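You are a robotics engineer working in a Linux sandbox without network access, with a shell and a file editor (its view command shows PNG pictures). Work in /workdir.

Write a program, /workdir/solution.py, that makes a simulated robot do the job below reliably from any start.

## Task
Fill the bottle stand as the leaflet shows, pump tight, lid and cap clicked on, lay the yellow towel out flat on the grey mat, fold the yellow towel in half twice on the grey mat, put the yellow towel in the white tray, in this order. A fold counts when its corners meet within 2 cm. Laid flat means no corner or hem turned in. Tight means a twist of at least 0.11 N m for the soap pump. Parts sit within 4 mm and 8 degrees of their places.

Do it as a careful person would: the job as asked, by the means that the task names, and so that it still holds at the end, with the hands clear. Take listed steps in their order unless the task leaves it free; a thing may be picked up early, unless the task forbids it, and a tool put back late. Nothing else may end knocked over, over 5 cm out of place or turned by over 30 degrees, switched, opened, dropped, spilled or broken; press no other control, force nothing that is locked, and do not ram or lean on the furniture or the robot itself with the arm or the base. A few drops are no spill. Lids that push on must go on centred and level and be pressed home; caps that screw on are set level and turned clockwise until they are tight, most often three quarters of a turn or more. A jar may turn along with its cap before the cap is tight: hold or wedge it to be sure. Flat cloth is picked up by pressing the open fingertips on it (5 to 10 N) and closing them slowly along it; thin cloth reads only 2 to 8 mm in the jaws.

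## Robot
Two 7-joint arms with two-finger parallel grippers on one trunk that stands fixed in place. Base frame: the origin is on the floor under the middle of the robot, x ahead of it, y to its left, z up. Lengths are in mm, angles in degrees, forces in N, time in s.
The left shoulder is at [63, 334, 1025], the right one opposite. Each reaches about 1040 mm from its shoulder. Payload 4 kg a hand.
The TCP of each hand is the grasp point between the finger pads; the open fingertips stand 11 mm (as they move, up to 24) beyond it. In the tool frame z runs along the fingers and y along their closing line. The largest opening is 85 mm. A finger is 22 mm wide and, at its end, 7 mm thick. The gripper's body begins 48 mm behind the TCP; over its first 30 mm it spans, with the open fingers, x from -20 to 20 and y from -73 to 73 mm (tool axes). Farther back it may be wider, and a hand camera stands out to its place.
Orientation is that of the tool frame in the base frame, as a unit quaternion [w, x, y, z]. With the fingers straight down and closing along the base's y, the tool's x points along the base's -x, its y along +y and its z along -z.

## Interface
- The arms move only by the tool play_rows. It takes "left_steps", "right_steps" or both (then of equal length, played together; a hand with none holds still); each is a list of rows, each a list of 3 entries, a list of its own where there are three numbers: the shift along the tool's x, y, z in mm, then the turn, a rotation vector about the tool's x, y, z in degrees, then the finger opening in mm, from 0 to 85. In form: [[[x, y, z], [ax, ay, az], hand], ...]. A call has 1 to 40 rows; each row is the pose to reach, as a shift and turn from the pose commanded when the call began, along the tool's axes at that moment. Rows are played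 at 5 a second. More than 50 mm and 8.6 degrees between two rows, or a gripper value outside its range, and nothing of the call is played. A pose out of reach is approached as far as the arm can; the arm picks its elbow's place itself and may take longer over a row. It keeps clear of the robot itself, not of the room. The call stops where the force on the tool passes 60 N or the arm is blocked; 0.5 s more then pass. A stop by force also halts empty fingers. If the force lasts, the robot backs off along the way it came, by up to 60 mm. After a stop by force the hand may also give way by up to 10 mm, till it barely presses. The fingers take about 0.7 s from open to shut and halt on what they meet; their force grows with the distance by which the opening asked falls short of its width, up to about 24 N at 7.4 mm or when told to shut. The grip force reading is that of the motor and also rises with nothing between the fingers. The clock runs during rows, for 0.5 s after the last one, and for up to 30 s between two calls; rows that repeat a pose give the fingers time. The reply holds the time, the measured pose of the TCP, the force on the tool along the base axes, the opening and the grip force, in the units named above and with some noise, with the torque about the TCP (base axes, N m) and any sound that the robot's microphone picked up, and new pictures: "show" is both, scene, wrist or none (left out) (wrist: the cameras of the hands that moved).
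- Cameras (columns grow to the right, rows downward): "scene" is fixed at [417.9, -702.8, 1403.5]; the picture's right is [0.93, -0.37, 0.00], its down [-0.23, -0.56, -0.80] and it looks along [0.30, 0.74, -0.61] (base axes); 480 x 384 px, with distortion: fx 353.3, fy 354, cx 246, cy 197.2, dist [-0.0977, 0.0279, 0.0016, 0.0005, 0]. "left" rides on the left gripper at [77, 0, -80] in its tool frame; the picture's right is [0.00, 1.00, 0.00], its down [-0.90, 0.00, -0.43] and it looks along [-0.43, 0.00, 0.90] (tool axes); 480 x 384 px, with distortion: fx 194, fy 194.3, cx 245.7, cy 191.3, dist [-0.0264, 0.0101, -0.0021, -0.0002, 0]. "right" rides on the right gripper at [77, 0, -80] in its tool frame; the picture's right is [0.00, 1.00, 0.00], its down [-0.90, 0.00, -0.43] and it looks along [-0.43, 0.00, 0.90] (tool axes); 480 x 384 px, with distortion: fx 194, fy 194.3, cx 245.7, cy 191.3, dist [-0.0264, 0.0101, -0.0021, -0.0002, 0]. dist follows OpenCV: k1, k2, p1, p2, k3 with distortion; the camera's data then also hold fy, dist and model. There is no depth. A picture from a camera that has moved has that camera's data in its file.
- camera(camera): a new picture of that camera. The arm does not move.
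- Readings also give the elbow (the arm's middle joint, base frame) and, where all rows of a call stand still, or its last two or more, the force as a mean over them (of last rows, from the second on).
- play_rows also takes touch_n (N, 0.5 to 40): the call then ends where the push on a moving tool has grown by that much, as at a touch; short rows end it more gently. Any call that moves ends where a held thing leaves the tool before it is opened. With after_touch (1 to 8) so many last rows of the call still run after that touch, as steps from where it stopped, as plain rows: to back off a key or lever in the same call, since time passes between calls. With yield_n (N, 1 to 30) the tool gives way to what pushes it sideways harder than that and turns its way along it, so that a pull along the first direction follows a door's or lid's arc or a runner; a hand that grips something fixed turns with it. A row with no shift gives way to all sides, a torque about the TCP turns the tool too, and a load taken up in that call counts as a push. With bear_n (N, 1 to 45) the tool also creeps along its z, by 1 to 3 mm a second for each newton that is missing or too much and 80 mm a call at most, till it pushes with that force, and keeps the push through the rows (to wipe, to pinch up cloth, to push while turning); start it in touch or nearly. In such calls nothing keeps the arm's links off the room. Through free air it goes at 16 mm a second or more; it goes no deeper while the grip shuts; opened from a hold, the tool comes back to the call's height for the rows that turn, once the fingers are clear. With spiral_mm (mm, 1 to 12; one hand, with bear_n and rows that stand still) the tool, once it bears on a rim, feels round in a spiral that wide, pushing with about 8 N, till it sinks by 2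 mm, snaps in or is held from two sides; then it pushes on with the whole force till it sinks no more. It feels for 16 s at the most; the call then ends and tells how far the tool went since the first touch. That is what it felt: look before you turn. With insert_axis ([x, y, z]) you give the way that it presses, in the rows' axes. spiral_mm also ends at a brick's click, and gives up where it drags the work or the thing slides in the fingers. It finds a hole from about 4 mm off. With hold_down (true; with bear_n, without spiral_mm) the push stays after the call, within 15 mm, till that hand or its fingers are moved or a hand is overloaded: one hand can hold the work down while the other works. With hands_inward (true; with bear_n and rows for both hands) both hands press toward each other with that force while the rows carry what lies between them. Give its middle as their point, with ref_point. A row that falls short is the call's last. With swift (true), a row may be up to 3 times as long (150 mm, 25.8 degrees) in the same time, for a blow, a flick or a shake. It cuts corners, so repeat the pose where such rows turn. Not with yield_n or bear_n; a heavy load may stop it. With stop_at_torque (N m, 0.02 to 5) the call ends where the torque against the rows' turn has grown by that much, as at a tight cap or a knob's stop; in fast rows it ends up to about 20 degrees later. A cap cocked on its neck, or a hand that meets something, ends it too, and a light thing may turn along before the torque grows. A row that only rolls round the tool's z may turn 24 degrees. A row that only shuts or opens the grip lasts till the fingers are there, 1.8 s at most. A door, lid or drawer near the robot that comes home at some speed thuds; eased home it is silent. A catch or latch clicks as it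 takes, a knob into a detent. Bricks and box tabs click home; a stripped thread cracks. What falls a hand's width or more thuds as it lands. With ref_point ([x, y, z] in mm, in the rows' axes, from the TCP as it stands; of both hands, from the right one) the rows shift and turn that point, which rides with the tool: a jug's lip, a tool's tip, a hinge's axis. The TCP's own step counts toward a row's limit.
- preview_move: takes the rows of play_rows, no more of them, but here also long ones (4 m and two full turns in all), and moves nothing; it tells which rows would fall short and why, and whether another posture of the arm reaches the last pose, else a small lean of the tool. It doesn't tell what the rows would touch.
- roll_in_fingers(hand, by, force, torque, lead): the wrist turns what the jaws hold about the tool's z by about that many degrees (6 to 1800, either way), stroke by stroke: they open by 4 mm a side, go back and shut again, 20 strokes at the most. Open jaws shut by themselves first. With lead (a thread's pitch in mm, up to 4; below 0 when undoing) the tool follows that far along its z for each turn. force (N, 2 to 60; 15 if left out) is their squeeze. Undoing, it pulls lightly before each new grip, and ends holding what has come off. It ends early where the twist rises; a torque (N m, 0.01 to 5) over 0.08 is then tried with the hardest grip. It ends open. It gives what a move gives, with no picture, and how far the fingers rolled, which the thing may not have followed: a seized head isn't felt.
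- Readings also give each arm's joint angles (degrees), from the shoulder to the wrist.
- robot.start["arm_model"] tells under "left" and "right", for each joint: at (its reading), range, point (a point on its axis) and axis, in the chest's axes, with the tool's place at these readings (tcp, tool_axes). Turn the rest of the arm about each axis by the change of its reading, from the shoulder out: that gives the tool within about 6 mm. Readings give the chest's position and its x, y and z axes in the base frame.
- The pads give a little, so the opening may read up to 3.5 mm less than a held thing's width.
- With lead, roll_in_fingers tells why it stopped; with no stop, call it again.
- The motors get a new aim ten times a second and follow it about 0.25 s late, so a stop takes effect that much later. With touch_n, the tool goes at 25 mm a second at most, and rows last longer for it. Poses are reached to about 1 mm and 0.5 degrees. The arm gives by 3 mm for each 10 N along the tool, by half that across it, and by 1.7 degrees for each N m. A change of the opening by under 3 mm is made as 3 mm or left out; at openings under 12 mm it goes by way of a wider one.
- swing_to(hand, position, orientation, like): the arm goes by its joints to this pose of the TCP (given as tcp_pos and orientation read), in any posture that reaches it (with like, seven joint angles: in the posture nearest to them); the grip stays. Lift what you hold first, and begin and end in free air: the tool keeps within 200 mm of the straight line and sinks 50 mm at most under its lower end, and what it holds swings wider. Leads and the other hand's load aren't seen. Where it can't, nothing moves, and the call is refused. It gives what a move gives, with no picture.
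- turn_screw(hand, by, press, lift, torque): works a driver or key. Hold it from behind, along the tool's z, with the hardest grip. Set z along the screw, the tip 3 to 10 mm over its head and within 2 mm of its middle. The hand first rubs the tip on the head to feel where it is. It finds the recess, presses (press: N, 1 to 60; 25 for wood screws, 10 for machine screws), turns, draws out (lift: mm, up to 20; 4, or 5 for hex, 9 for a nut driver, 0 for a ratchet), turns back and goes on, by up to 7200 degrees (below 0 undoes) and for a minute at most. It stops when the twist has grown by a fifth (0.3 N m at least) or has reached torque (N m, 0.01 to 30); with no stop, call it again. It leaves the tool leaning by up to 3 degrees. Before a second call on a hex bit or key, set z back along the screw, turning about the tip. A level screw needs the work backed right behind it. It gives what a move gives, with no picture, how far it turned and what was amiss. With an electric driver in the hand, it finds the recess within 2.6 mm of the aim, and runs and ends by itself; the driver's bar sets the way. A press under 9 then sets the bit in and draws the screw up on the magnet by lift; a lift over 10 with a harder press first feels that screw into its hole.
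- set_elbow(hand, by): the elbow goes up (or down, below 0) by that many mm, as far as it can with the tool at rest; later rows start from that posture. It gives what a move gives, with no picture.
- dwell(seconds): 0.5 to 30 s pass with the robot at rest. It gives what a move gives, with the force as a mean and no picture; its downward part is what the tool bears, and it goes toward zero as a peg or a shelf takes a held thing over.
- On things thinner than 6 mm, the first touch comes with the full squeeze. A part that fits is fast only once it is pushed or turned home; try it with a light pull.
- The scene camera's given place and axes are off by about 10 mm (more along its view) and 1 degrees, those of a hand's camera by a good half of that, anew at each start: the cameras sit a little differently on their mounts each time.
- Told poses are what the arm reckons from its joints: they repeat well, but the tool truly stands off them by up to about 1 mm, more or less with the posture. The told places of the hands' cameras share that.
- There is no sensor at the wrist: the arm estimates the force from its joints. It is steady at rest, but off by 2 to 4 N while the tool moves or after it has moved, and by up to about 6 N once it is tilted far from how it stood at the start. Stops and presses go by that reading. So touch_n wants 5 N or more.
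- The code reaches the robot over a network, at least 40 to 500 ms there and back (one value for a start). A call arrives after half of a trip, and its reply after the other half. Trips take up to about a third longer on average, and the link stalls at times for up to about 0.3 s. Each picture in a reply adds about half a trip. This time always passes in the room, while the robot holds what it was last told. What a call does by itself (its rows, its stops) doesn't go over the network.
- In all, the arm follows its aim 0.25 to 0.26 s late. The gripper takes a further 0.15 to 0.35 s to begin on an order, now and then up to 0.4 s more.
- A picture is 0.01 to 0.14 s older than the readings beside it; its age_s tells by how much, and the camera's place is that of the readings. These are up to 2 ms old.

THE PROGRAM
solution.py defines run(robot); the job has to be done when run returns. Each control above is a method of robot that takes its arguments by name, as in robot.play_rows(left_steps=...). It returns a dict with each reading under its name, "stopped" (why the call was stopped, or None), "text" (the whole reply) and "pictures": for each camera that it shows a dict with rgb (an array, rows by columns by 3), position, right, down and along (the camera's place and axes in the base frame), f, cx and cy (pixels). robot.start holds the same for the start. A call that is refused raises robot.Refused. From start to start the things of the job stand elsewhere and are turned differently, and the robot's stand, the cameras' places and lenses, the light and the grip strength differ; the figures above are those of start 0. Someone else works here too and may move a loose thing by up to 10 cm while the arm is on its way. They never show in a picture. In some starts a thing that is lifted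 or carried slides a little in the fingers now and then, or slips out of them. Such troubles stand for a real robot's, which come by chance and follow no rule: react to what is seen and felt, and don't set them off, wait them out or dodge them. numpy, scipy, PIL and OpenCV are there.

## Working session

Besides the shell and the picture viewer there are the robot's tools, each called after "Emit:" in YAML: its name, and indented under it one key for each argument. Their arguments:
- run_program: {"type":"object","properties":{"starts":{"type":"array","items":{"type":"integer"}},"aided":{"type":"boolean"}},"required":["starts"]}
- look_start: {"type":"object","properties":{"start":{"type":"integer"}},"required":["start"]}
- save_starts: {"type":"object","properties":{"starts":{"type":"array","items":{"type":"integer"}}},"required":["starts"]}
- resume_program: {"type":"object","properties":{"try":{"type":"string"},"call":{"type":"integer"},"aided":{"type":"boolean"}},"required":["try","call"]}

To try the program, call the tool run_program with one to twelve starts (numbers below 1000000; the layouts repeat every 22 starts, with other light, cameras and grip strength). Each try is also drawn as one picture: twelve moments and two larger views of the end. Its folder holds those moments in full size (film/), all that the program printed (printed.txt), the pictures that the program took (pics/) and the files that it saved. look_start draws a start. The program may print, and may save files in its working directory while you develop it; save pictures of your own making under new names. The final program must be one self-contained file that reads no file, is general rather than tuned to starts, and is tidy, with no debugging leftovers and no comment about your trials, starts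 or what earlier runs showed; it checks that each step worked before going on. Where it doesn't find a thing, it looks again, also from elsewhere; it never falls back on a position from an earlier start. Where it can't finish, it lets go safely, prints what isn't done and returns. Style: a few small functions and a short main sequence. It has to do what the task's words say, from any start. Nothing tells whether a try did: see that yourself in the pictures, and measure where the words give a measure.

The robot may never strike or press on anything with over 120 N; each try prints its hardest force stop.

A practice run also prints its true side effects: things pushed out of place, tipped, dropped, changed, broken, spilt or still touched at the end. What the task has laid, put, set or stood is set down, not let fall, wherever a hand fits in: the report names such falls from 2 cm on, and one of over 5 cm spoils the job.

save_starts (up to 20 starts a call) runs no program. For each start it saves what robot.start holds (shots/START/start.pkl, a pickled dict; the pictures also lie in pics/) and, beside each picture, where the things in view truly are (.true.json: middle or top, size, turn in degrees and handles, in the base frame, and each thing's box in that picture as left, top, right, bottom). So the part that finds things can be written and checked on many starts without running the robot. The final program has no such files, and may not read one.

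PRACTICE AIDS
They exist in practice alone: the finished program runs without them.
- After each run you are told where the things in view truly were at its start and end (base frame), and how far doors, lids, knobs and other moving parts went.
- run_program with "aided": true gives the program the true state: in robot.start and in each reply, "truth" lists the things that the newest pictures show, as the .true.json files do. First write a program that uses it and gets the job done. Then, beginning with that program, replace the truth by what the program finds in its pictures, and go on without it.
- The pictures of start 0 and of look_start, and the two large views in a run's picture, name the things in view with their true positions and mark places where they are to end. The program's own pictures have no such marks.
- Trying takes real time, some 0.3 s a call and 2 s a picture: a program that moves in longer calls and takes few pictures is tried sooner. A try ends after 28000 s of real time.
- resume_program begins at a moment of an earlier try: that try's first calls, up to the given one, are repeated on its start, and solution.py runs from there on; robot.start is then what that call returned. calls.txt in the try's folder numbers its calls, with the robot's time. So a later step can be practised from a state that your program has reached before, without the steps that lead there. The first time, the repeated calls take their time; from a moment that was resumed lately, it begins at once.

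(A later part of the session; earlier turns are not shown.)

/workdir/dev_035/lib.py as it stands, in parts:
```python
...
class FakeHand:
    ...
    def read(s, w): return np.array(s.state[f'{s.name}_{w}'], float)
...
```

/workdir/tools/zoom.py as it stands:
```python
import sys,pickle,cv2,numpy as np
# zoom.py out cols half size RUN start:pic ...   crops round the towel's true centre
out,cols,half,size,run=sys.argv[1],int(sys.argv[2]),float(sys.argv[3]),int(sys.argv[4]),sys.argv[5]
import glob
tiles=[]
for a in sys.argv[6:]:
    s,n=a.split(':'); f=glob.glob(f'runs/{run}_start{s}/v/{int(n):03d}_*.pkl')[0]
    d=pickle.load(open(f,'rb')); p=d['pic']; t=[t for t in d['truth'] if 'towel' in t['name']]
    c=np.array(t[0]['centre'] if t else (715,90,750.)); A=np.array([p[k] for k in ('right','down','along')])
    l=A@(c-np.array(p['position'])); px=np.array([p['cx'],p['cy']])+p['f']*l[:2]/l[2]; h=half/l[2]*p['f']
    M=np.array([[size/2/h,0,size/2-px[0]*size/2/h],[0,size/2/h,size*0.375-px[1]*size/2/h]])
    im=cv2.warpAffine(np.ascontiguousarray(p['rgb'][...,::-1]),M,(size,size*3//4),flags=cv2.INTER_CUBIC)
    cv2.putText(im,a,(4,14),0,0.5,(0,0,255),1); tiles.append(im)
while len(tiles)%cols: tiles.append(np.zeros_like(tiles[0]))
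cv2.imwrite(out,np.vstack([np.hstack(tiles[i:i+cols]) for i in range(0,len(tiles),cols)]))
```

```bash
cd /workdir && python3 tools/fb.py 036 2>&1 | cut -c1-200 | head -120; grep -H "^BOTTLES\|^UNDONE\|Traceback" runs/036_start*/log.txt | cut -c10-200
```

```text
== 100 .37 D.65 L1.01 .50 
  F1 - #398 t856 w3.9/3.9 h3.9/3.9 aim[[-4,14],[18,8]] res[[2,14],[9,6]] got[[4,16],[7,4]] fix[1,4] .27 
  FQ #413 t889 w7.1 S22 seen 18 [[7,10],[16,15],[5,11]]  .26 
  FS #423 t910 w7.1 S23 seen None [[8,9],[16,16],[4,14]]  .18 
  FT #438 t942 w15.6 S20 seen 16 [[6,5],[14,14],[0,12]] off[-4,2] t=945.6
== 101 !a move stopped: stopped in row 11 (left .37 D.99 .50 
  F1 - #463 t958 w4.3/4.3 h4.3/4.3 aim[[-4,14],[18,8]] res[[5,11],[24,-3]] got[[8,12],[21,-1]] fix[-1,3] .51 L.78 TIME t=1014.9
== 102 .37 D.70 L.93 L1.02 L1.02 .50 
  F1 - #447 t943 w4.5/4.5 h4.5/4.5 aim[[-4,14],[18,8]] res[[10,14],[9,6]] got[[10,13],[-3,-19]] fix[1,4] .25 
  FQ #462 t975 w7.7 S25 seen 21 [[8,11],[8,23],[-3,16]]  .25 
  FS #472 t996 w7.7 S24 seen None [[7,12],[7,23],[-3,16]]  .18 
  FT #487 t1029 w16.8 S25 seen 13 [[6,10],[8,23],[-3,20]] off[-2,4] t=1032.5
== 103 !the soap bottle has moved .38 D.99 .50 
  F1 - #404 t849 w4.0/4.0 h4.0/4.0 aim[[-4,14],[18,8]] res[[-5,13],[-2,10]] got[[-8,14],[2,10]] fix[1,7] .28 
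  FQ #419 t882 w6.8 S17 seen 19 [[11,-1],[13,3],[0,12]]  .26 
  FS #434 t911 w6.8 S15 seen None [[11,0],[14,3],[1,11]]  .22 
  FT #449 t942 w15.2 S44 seen 16 [[42,-8],[44,-6],[31,0]] off[-11,3] t=945.8
== 104 !the bottle stand has moved !the soap bottle has moved !a move stopped: stopped in row 22 (left .37 D.75 L1.03 TIME t=997.3
== 105 .37 D.78 L1.02 .51 
  F1 - #421 t865 w4.1/5.1 h4.1/4.9 aim[[-4,14],[18,8]] res[[20,14],[16,11]] got[[18,12],[15,10]] fix[0,4] .52 L.90 L.85 TIME t=966.7
== 106 !a move stopped: stopped in row 10 (right .43 D.97 .50 
  F1 - #488 t948 w4.8/4.5 h4.5/4.5 aim[[-4,14],[18,8]] res[[2,19],[2,14]] got[[0,19],[4,12]] fix[-3,7] !the fingers missed a layer of the towel .51 L.96 TIME t=1038.4
== 107 .41 D.98 .50 
  F1 - #372 t768 w4.8/6.0 h4.8/5.6 aim[[-4,14],[18,8]] res[[3,11],[-2,2]] got[[3,13],[6,2]] fix[-1,11] .25 
  FQ #387 t800 w8.8 S16 seen 20 [[4,3],[7,6],[-9,4]]  .24 
  FS #397 t822 w8.8 S16 seen None [[3,3],[6,6],[-11,4]]  .17 
  FT #412 t856 w18.0 S40 seen 13 [[34,-8],[40,-6],[29,-10]] off[-6,0] t=859.1
== 108 .38 D.99 .51 
  F1 - #390 t879 w4.4/4.4 h4.1/4.1 aim[[-4,14],[18,8]] res[[2,15],[-1,12]] got[[2,17],[4,11]] fix[0,9] .29 
  FQ #405 t914 w6.8 S22 seen 27 [[13,1],[16,15],[6,18]]  .30 U.52 L.88 TIME t=1007.5
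== 109 .38 D.99 TIME t=1005.0
== 110 !the dosing cap has moved .39 D.98 .50 
  F1 - #430 t888 w4.4/4.4 h4.4/4.4 aim[[-4,14],[18,8]] res[[4,10],[5,1]] got[[5,11],[9,1]] fix[-1,8] .26 
  FQ #445 t920 w11.2 S13 seen 20 [[2,8],[5,9],[-7,6]]  .25 
  FS #459 t946 w11.2 S15 seen None [[1,8],[4,10],[-10,7]]  .16 
  FT #474 t977 w18.4 S35 seen 12 [[28,-5],[35,-5],[23,-7]] off[-7,7] t=980.3
== 115 !the vented lid has moved .41 D.80 L1.02 .52 
  F1 - #436 t1025 w4.3/6.4 h4.3/6.4 aim[[-4,14],[18,8]] res[[6,9],[-1,9]] got[[5,11],[5,7]] fix[5,7] .27 
  FQ #451 t1060 w7.6 S16 seen 19 [[9,2],[15,6],[0,3]]  .27 
  FS #461 t1085 w7.6 S16 seen None [[9,3],[15,6],[0,2]]  .24 TIME t=1114.2
start100/log.txt:BOTTLES 712.8
start100/log.txt:UNDONE [] 942.0
start101/log.txt:BOTTLES 862.0
start102/log.txt:BOTTLES 717.1
start102/log.txt:UNDONE [] 1029.1
start103/log.txt:BOTTLES 748.5
start103/log.txt:UNDONE [] 942.3
start104/log.txt:BOTTLES 916.7
start105/log.txt:BOTTLES 722.6
start106/log.txt:BOTTLES 858.1
start107/log.txt:BOTTLES 666.9
start107/log.txt:UNDONE [] 855.6
start108/log.txt:BOTTLES 763.6
start109/log.txt:BOTTLES 963.5
start110/log.txt:BOTTLES 788.6
start110/log.txt:UNDONE [] 977.0
start115/log.txt:BOTTLES 869.6
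```

```bash
cd /workdir && L=""; for s in 100 102 103 107 110; do n=$(grep -m1 "^FT" runs/036_start$s/log.txt | python3 -c "import sys,json; print(json.loads(sys.stdin.read()[3:])['pics'][0])"); L="$L $s:$n"; grep -m1 "^PLAN tray" runs/036_start$s/log.txt; done; python3 tools/zoom.py /tmp/a.png 3 135 560 036 $L; for s in 106 109; do grep -n "^LAG\|^TROUBLE\|^INSERT soap pump" runs/036_start$s/log.txt | cut -c1-170; done; grep "^LAG" runs/036_start100/log.txt
```

```text
PLAN tray 0.4 right -92 0 -2 [632.0, -303.0, 775.0]
PLAN tray 0.4 right -91 0 -3 [629.0, -313.0, 775.0]
PLAN tray 0.4 right -93 0 10 [654.0, -299.0, 775.0]
PLAN tray 0.4 right -91 0 0 [622.0, -292.0, 774.0]
PLAN tray 0.4 right -90 0 -4 [626.0, -333.0, 775.0]
231:INSERT soap pump [-0.2 -0.1  9.6] [-0.4 -0.1 -0.3] [-1.5 -0.5  1.3]
261:LAG 0.0 3.62 [-0.  -0.4  0.4]
278:LAG 0.0 0.77 [-0.1 -0.5  0.6]
295:LAG 0.0 0.02 [-0.3 -0.4  0.4]
312:LAG 0.0 -0.3 [-0.1 -0.7  0.4]
329:LAG 0.0 0.38 [-0.1 -0.2  0.3]
346:LAG 0.0 -0.29 [ 0.1 -0.3  0.3]
363:LAG 0.0 0.22 [-0.2 -0.3 -0.1]
380:LAG 0.0 -0.22 [ 0.  -0.8  0.6]
397:LAG 0.0 -0.27 [ 0.1 -0.7  0.6]
414:LAG 0.0 0.36 [ 0.  -0.6  0.7]
431:LAG 0.0 -0.37 [ 0.  -0.5  0.5]
448:LAG 0.0 0.19 [ 0.1 -0.5  0.4]
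465:LAG 0.0 -0.15 [ 0.2 -0.5  0.1]
482:LAG 0.0 -0.27 [-0.1 -0.7  0.6]
570:TROUBLE a move stopped: stopped in row 10 (right hand): the held thing left the tool; the commanded pose is now the measured one
702:TROUBLE the fingers missed a layer of the towel
231:INSERT soap pump [ 0.3 -0.6 -0.2] [ 0.2 -0.1  0.1] [-1.   0.8  1.5]
259:LAG 0.0 4.86 [ 0.1 -0.   0. ]
276:LAG 0.0 -0.29 [ 0.  -0.2  0. ]
293:LAG 0.0 0.2 [ 0.1 -0.  -0. ]
310:LAG 0.0 -0.1 [ 0.  -0.2 -0.2]
327:LAG 0.0 0.43 [ 0.1  0.  -0.1]
344:LAG 0.0 -0.31 [ 0.1 -0.2  0.1]
361:LAG 0.0 -0.83 [ 0.2 -0.1 -0.2]
378:LAG 0.0 0.36 [ 0.2 -0.1 -0. ]
395:LAG 0.0 -0.12 [ 0.3 -0.1 -0. ]
412:LAG 0.0 -0.14 [ 0.3 -0.  -0.2]
429:LAG 0.0 0.6 [ 0.4  0.  -0.3]
446:LAG 0.0 0.38 [ 0.1 -0.1 -0.2]
463:LAG 0.0 0.38 [ 0.2 -0.  -0.1]
480:LAG 0.0 -0.48 [ 0.3 -0.1 -0.2]
LAG -742.38 21.34 [-0.5  0.1 -5.7]
```

View /tmp/a.png

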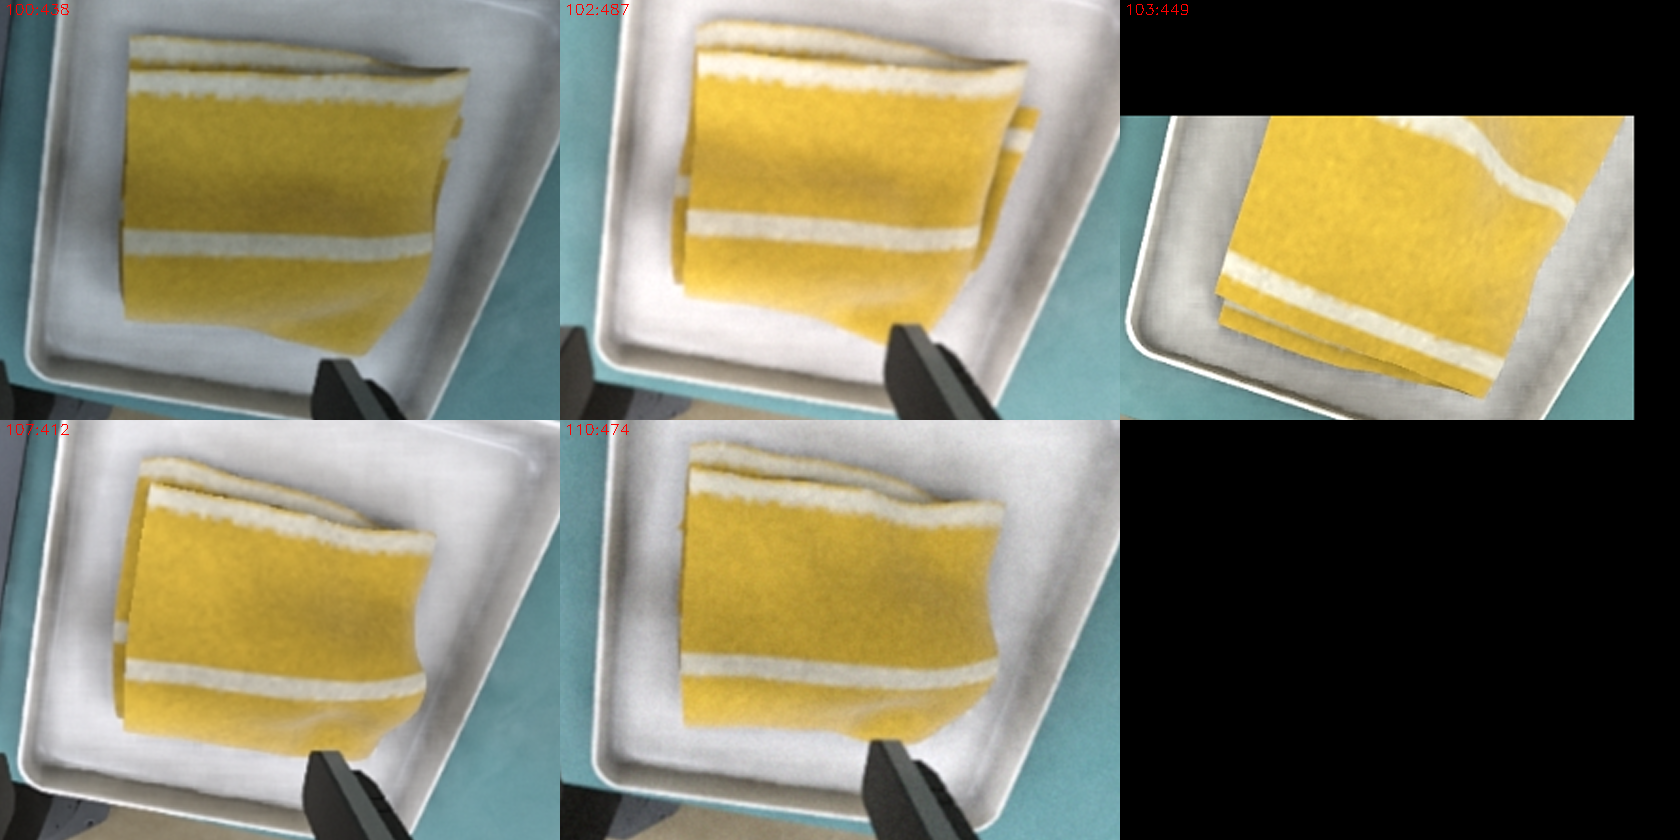

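```bash
cd /workdir && sed -n 232,262p runs/036_start109/log.txt | cut -c1-330; grep -l "^LAG" runs/0*_start{18,21}/log.txt
```

```text
#165 t=405.6 rt=727 play_rows {} | r n=1 p=[796.1, -281.5, 862.0] w=46.8 gf=0.1 F=[-1.2, 0.6, 0.8] Tz=-0.1 q=[2, 63, 36, 68, -92, 74, -64]
#166 t=408.0 rt=730 play_rows {} | r n=8 p=[779.7, -304.4, 925.1] w=46.8 gf=0.1 F=[-1.7, 0.1, 0.2] Tz=-0.18 q=[0, 57, 37, 69, -87, 77, -68]
#167 t=411.5 rt=736 play_rows {'swift': True} | r n=11 p=[751.5, -125.4, 935.5] w=85.0 gf=0.1 F=[-0.1, 1.9, -0.7] Tz=-0.06 q=[45, 72, 72, 30, -29, 86, -74]
#168 t=None rt=738 camera {'camera': 'right'}
#169 t=416.1 rt=744 play_rows {'swift': True} | r n=10 p=[642.0, -288.2, 936.3] w=85.0 gf=0.0 F=[-0.1, 0.5, -2.8] Tz=-0.03 q=[-38, 37, -45, 103, 2, 19, 40]
#170 t=None rt=746 camera {'camera': 'right'}
#171 t=420.1 rt=750 play_rows {'swift': True} | r n=6 p=[777.9, -418.0, 934.3] w=85.0 gf=0.0 F=[-0.7, -0.7, -1.5] Tz=-0.03 q=[-30, 72, -52, 23, 11, 87, 82]
#172 t=None rt=751 camera {'camera': 'right'}
CONFIRM soap pump 0.80 [ 0.3 -0.1 -0.1] [ 0.1 -1.1 -1.8]
CONFIRM soap bottle 0.68 [ 0.3 -0.6  0. ] [0. 0. 1.]
TRUTH inspect soap pump err [ 0.3 -0.7 -0.6] yaw -1.9 true [798.0, -263.0, 824.0] -135.0 0
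#173 t=424.6 rt=758 play_rows {'swift': True} | r n=9 p=[796.8, -270.0, 916.5] w=85.0 gf=0.1 F=[0.2, -0.1, -0.5] Tz=0.0 q=[18, 51, 28, 60, -22, 50, 1]
#174 t=426.3 rt=760 play_rows {} | r n=4 p=[797.3, -269.3, 865.9] w=85.0 gf=0.1 F=[0.0, 2.1, -1.4] Tz=-0.08 q=[18, 53, 26, 64, -24, 43, 3]
#175 t=427.5 rt=762 play_rows {} | r n=1 p=[795.9, -269.6, 866.0] w=85.0 gf=0.1 F=[-0.2, 2.0, -2.2] Tz=-0.07 q=[18, 53, 26, 64, -24, 43, 3]
#176 t=429.8 rt=767 play_rows {} | r n=1 p=[796.2, -270.4, 866.3] w=34.7 gf=34.1 F=[-1.0, 0.0, 0.4] Tz=-0.43 q=[19, 54, 26, 64, -23, 43, 2]
STROKE -742.5 24 -10 nozzle -46.9 34.7 [-1.   0.   0.4] [-0.5 -0.9  0.5]
#177 t=431.4 rt=770 play_rows {} | r n=1 p=[796.0, -269.1, 866.1] w=51.1 gf=0.0 F=[0.4, 1.7, -1.2] Tz=-0.08 q=[18, 53, 26, 65, -23, 43, 3]
#178 t=434.1 rt=773 play_rows {} | r n=8 p=[781.8, -269.0, 924.6] w=51.1 gf=0.0 F=[-1.1, 1.2, -1.1] Tz=-0.02 q=[19, 48, 27, 64, -21, 48, 2]
#179 t=437.2 rt=777 play_rows {'swift': True} | r n=7 p=[751.4, -124.7, 934.9] w=85.0 gf=0.1 F=[-0.4, 1.6, -0.3] Tz=-0.14 q=[43, 71, 62, 28, -19, 86, -77]
#180 t=None rt=779 camera {'camera': 'right'}
#181 t=441.9 rt=784 play_rows {'swift': True} | r n=10 p=[642.9, -288.6, 935.6] w=85.0 gf=0.1 F=[-0.7, 0.1, -0.8] Tz=0.0 q=[-41, 39, -49, 103, 12, 19, 32]
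#182 t=None rt=785 camera {'camera': 'right'}
#183 t=445.8 rt=790 play_rows {'swift': True} | r n=6 p=[777.0, -419.6, 935.6] w=85.0 gf=0.1 F=[-2.1, -0.8, 0.0] Tz=-0.09 q=[-31, 73, -59, 23, 18, 87, 80]
#184 t=None rt=792 camera {'camera': 'right'}
CONFIRM soap pump 0.84 [ 0.3 -0.   0.1] [0.4 0.3 4.9]
CONFIRM soap bottle 0.65 [ 0.5 -0.2  0. ] [0. 0. 1.]
TRUTH inspect soap pump err [-0.  -0.1 -0.4] yaw -2.04 true [798.0, -264.0, 824.0] -130.0 0
LAG 0.0 4.86 [ 0.1 -0.   0. ]
#185 t=450.1 rt=797 play_rows {'swift': True} | r n=8 p=[797.3, -269.4, 916.7] w=85.0 gf=0.1 F=[-0.5, 0.5, -0.1] Tz=0.01 q=[12, 49, 13, 61, -11, 47, 0]
#186 t=451.8 rt=800 play_rows {} | r n=4 p=[796.8, -270.4, 865.3] w=85.0 gf=0.0 F=[-0.5, 0.8, -0.8] Tz=-0.04 q=[11, 52, 12, 64, -11, 41, 0]
#187 t=452.9 rt=802 play_rows {} | r n=1 p=[797.2, -270.4, 865.4] w=85.0 gf=0.0 F=[-0.3, 0.7, -1.7] Tz=-0.03 q=[12, 52, 13, 64, -11, 41, 0]
runs/020_start21/log.txt
```

```bash
cd /workdir && for s in 101 104 106; do echo == $s; grep -n -B7 "^TROUBLE a move" runs/036_start$s/log.txt | cut -c1-300; done; grep -B12 "^TROUBLE the fingers missed a layer" runs/036_start106/log.txt | cut -c1-200
```

```text
== 101
209-UNMOVED soap pump 0.92 [ 1.1 -0.3 -0. ]
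210-#152 t=311.2 rt=578 play_rows {} | l n=4 p=[659.5, 428.6, 801.4] w=47.2 gf=0.0 F=[0.0, -0.5, 1.0] Tz=0.13 q=[-29, 75, -37, 35, 11, 93, 122]
211-#153 t=312.0 rt=579 play_rows {} | l n=1 p=[659.5, 428.7, 801.6] w=47.2 gf=0.1 F=[0.0, -0.6, 1.1] Tz=0.12 q=[-29, 75, -37, 35, 11, 93, 122]
212-#154 t=314.2 rt=582 play_rows {'touch_n': 8.0} | l n=8 p=[652.6, 410.4, 770.5] w=47.2 gf=0.1 F=[0.3, -1.4, 0.0] Tz=0.04 q=[-30, 76, -37, 41, 11, 86, 121]
213-#155 t=316.1 rt=586 play_rows {} | l n=1 p=[652.4, 410.9, 770.6] w=31.0 gf=32.9 F=[-0.6, -1.2, 0.5] Tz=0.01 q=[-30, 76, -37, 41, 11, 86, 121]
214-GRIP soap pump 31.0 32.9 [-0.6 -1.2  0.5] [-0.6 -0.4  0.1]
215-#156 t=319.2 rt=594 play_rows {} | l n=24 p=[658.5, 383.3, 895.8] w=0.0 gf=24.0 F=[-0.4, 0.5, -0.1] Tz=0.0 q=[-14, 50, -26, 61, 25, 75, 97] >> stopped in row 11 (left hand): the held thing left the tool; the commanded pose is now the measured one
216:TROUBLE a move stopped: stopped in row 11 (left hand): the held thing left the tool; the commanded pose is now the measured one
== 104
354-#239 t=472.5 rt=899 play_rows {'touch_n': 6.0} | l n=22 p=[646.1, 396.3, 928.3] w=30.7 gf=43.6 F=[-4.4, -1.8, 0.2] Tz=-0.83 q=[68, 109, 86, 100, 3, 27, -110] >> stopped in row 4 (left hand): the force on the tool changed by as much as was asked; the commanded pose now lies on the row's line, as 
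355-INSERT soap pump [-1.2  0.3 92.9] [-0.5 -0.2 -0.1] [-4.4 -1.8  0.2]
356-#240 t=473.8 rt=902 play_rows {'bear_n': 8, 'insert_axis': [-0.99, -0.0, -0.17]} | l n=4 p=[645.8, 396.0, 928.1] w=30.7 gf=43.8 F=[-6.7, -3.8, 8.3] Tz=-0.89 q=[68, 109, 87, 100, 3, 27, -111]
357-PRESS soap pump [-1.5  0.1 92.9] [-6.7 -3.8  8.3]
358-#241 t=474.8 rt=904 play_rows {} | l n=2 p=[646.5, 396.3, 932.3] w=30.7 gf=43.4 F=[-6.1, -2.7, -1.4] Tz=-1.03 q=[68, 108, 87, 100, 3, 26, -110]
359-#242 t=475.6 rt=906 play_rows {} | l n=1 p=[644.8, 393.7, 936.4] w=30.7 gf=44.1 F=[-5.5, -1.6, -1.4] Tz=-1.0 q=[68, 108, 87, 100, 4, 26, -109]
360-#243 t=480.6 rt=918 play_rows {'touch_n': 6.0} | l n=22 p=[642.5, 395.4, 847.0] w=30.7 gf=43.6 F=[-3.4, -3.7, -8.4] Tz=-0.71 q=[68, 118, 83, 93, -2, 34, -116] >> the left wrist leant on something, up to 68 N hardest press of base, trunk or arm so far: 67 N stops so far: 1 stopped in row 22 (left
361:TROUBLE a move stopped: stopped in row 22 (left hand): the arm was blocked (hand on something outside); the commanded pose is now the measured one
== 106
563-UNMOVED dosing cap 0.90 [ 0.2 -0.9  0. ]
564-#395 t=773.3 rt=1368 play_rows {} | r n=4 p=[585.4, -249.8, 804.6] w=50.5 gf=0.2 F=[0.5, -0.2, -0.5] Tz=-0.08 q=[24, 46, 26, 88, -24, 51, 12]
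565-#396 t=774.1 rt=1369 play_rows {} | r n=1 p=[584.6, -249.3, 805.6] w=50.5 gf=0.1 F=[0.9, -0.6, -0.2] Tz=-0.09 q=[24, 46, 26, 88, -24, 52, 12]
566-#397 t=776.3 rt=1372 play_rows {'touch_n': 8.0} | r n=8 p=[585.4, -249.3, 769.0] w=50.5 gf=0.1 F=[1.4, 0.3, 0.7] Tz=0.07 q=[23, 50, 24, 88, -25, 47, 13]
567-#398 t=778.3 rt=1375 play_rows {} | r n=1 p=[585.5, -249.2, 769.2] w=34.0 gf=27.8 F=[1.4, 0.2, 0.6] Tz=0.07 q=[23, 50, 24, 88, -25, 47, 13]
568-GRIP dosing cap 34.0 27.8 [1.4 0.2 0.6] [0.3 0.3 0.1]
569-#399 t=780.9 rt=1379 play_rows {} | r n=16 p=[672.0, -329.9, 843.7] w=15.2 gf=1.3 F=[0.5, -0.3, 0.0] Tz=-0.01 q=[15, 54, 34, 65, -29, 69, -12] >> stopped in row 10 (right hand): the held thing left the tool; the commanded pose is now the measured one
570:TROUBLE a move stopped: stopped in row 10 (right hand): the held thing left the tool; the commanded pose is now the measured one
#487 t=947.5 rt=1706 play_rows {'swift': True} | r n=10 p=[227.4, -533.2, 862.8] w=85.2 gf=0.2 F=[1.2, 0.1, 0.6] Tz=0.04 q=[68, -73, 70, 134, 60, 85, 29]
#488 t=None rt=1707 camera {'camera': 'right'}
F1 {"n": 488, "t": 947.5, "v": "-", "before": [[14, -143, 3], [-14, 146, 3], [-300, -142, 3], [-314, 142, 8]], "after": [[11, -146, 3], [-7, 145, 3], [13, -127, 17], [-5, 159, 16]], "aim": [[-4.5, 14.
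PLAN fold 0.37 135.16 [('right', -135, 8, 30, 0)]
#489 t=952.3 rt=1712 play_rows {'swift': True} | r n=17 p=[532.0, -644.8, 819.3] w=56.8 gf=0.0 F=[0.0, -0.3, 1.7] Tz=0.02 q=[124, -60, 136, 68, 36, 74, -122]
#490 t=953.6 rt=1714 play_rows {} | r n=3 p=[530.2, -643.8, 780.9] w=56.8 gf=0.1 F=[0.6, 0.4, 2.6] Tz=0.09 q=[124, -62, 138, 70, 36, 69, -122]
#491 t=957.5 rt=1725 play_rows {'bear_n': 8, 'insert_axis': [0.0, -0.13, 0.99]} | r n=16 p=[520.1, -633.8, 771.9] w=4.8 gf=6.0 F=[1.1, -0.9, 8.2] Tz=0.0 q=[132, -78, 138, 36, 32, 103, -110]
SHUT 6.94 29.74 4.8
#492 t=958.7 rt=1729 play_rows {} | r n=3 p=[519.5, -632.5, 784.0] w=4.5 gf=5.8 F=[-0.4, 1.7, 1.6] Tz=-0.02 q=[132, -77, 138, 36, 32, 104, -111]
PINCH {'right': 4.5}
#493 t=960.3 rt=1734 play_rows {} | r n=5 p=[519.2, -632.5, 790.8] w=28.5 gf=0.1 F=[-1.1, 0.5, 1.9] Tz=-0.11 q=[132, -76, 138, 36, 32, 104, -111]
#494 t=961.7 rt=1738 play_rows {} | r n=4 p=[519.8, -631.8, 861.0] w=28.5 gf=0.1 F=[-0.4, 0.0, 1.2] Tz=-0.12 q=[133, -72, 136, 32, 31, 112, -111]
TROUBLE the fingers missed a layer of the towel
```

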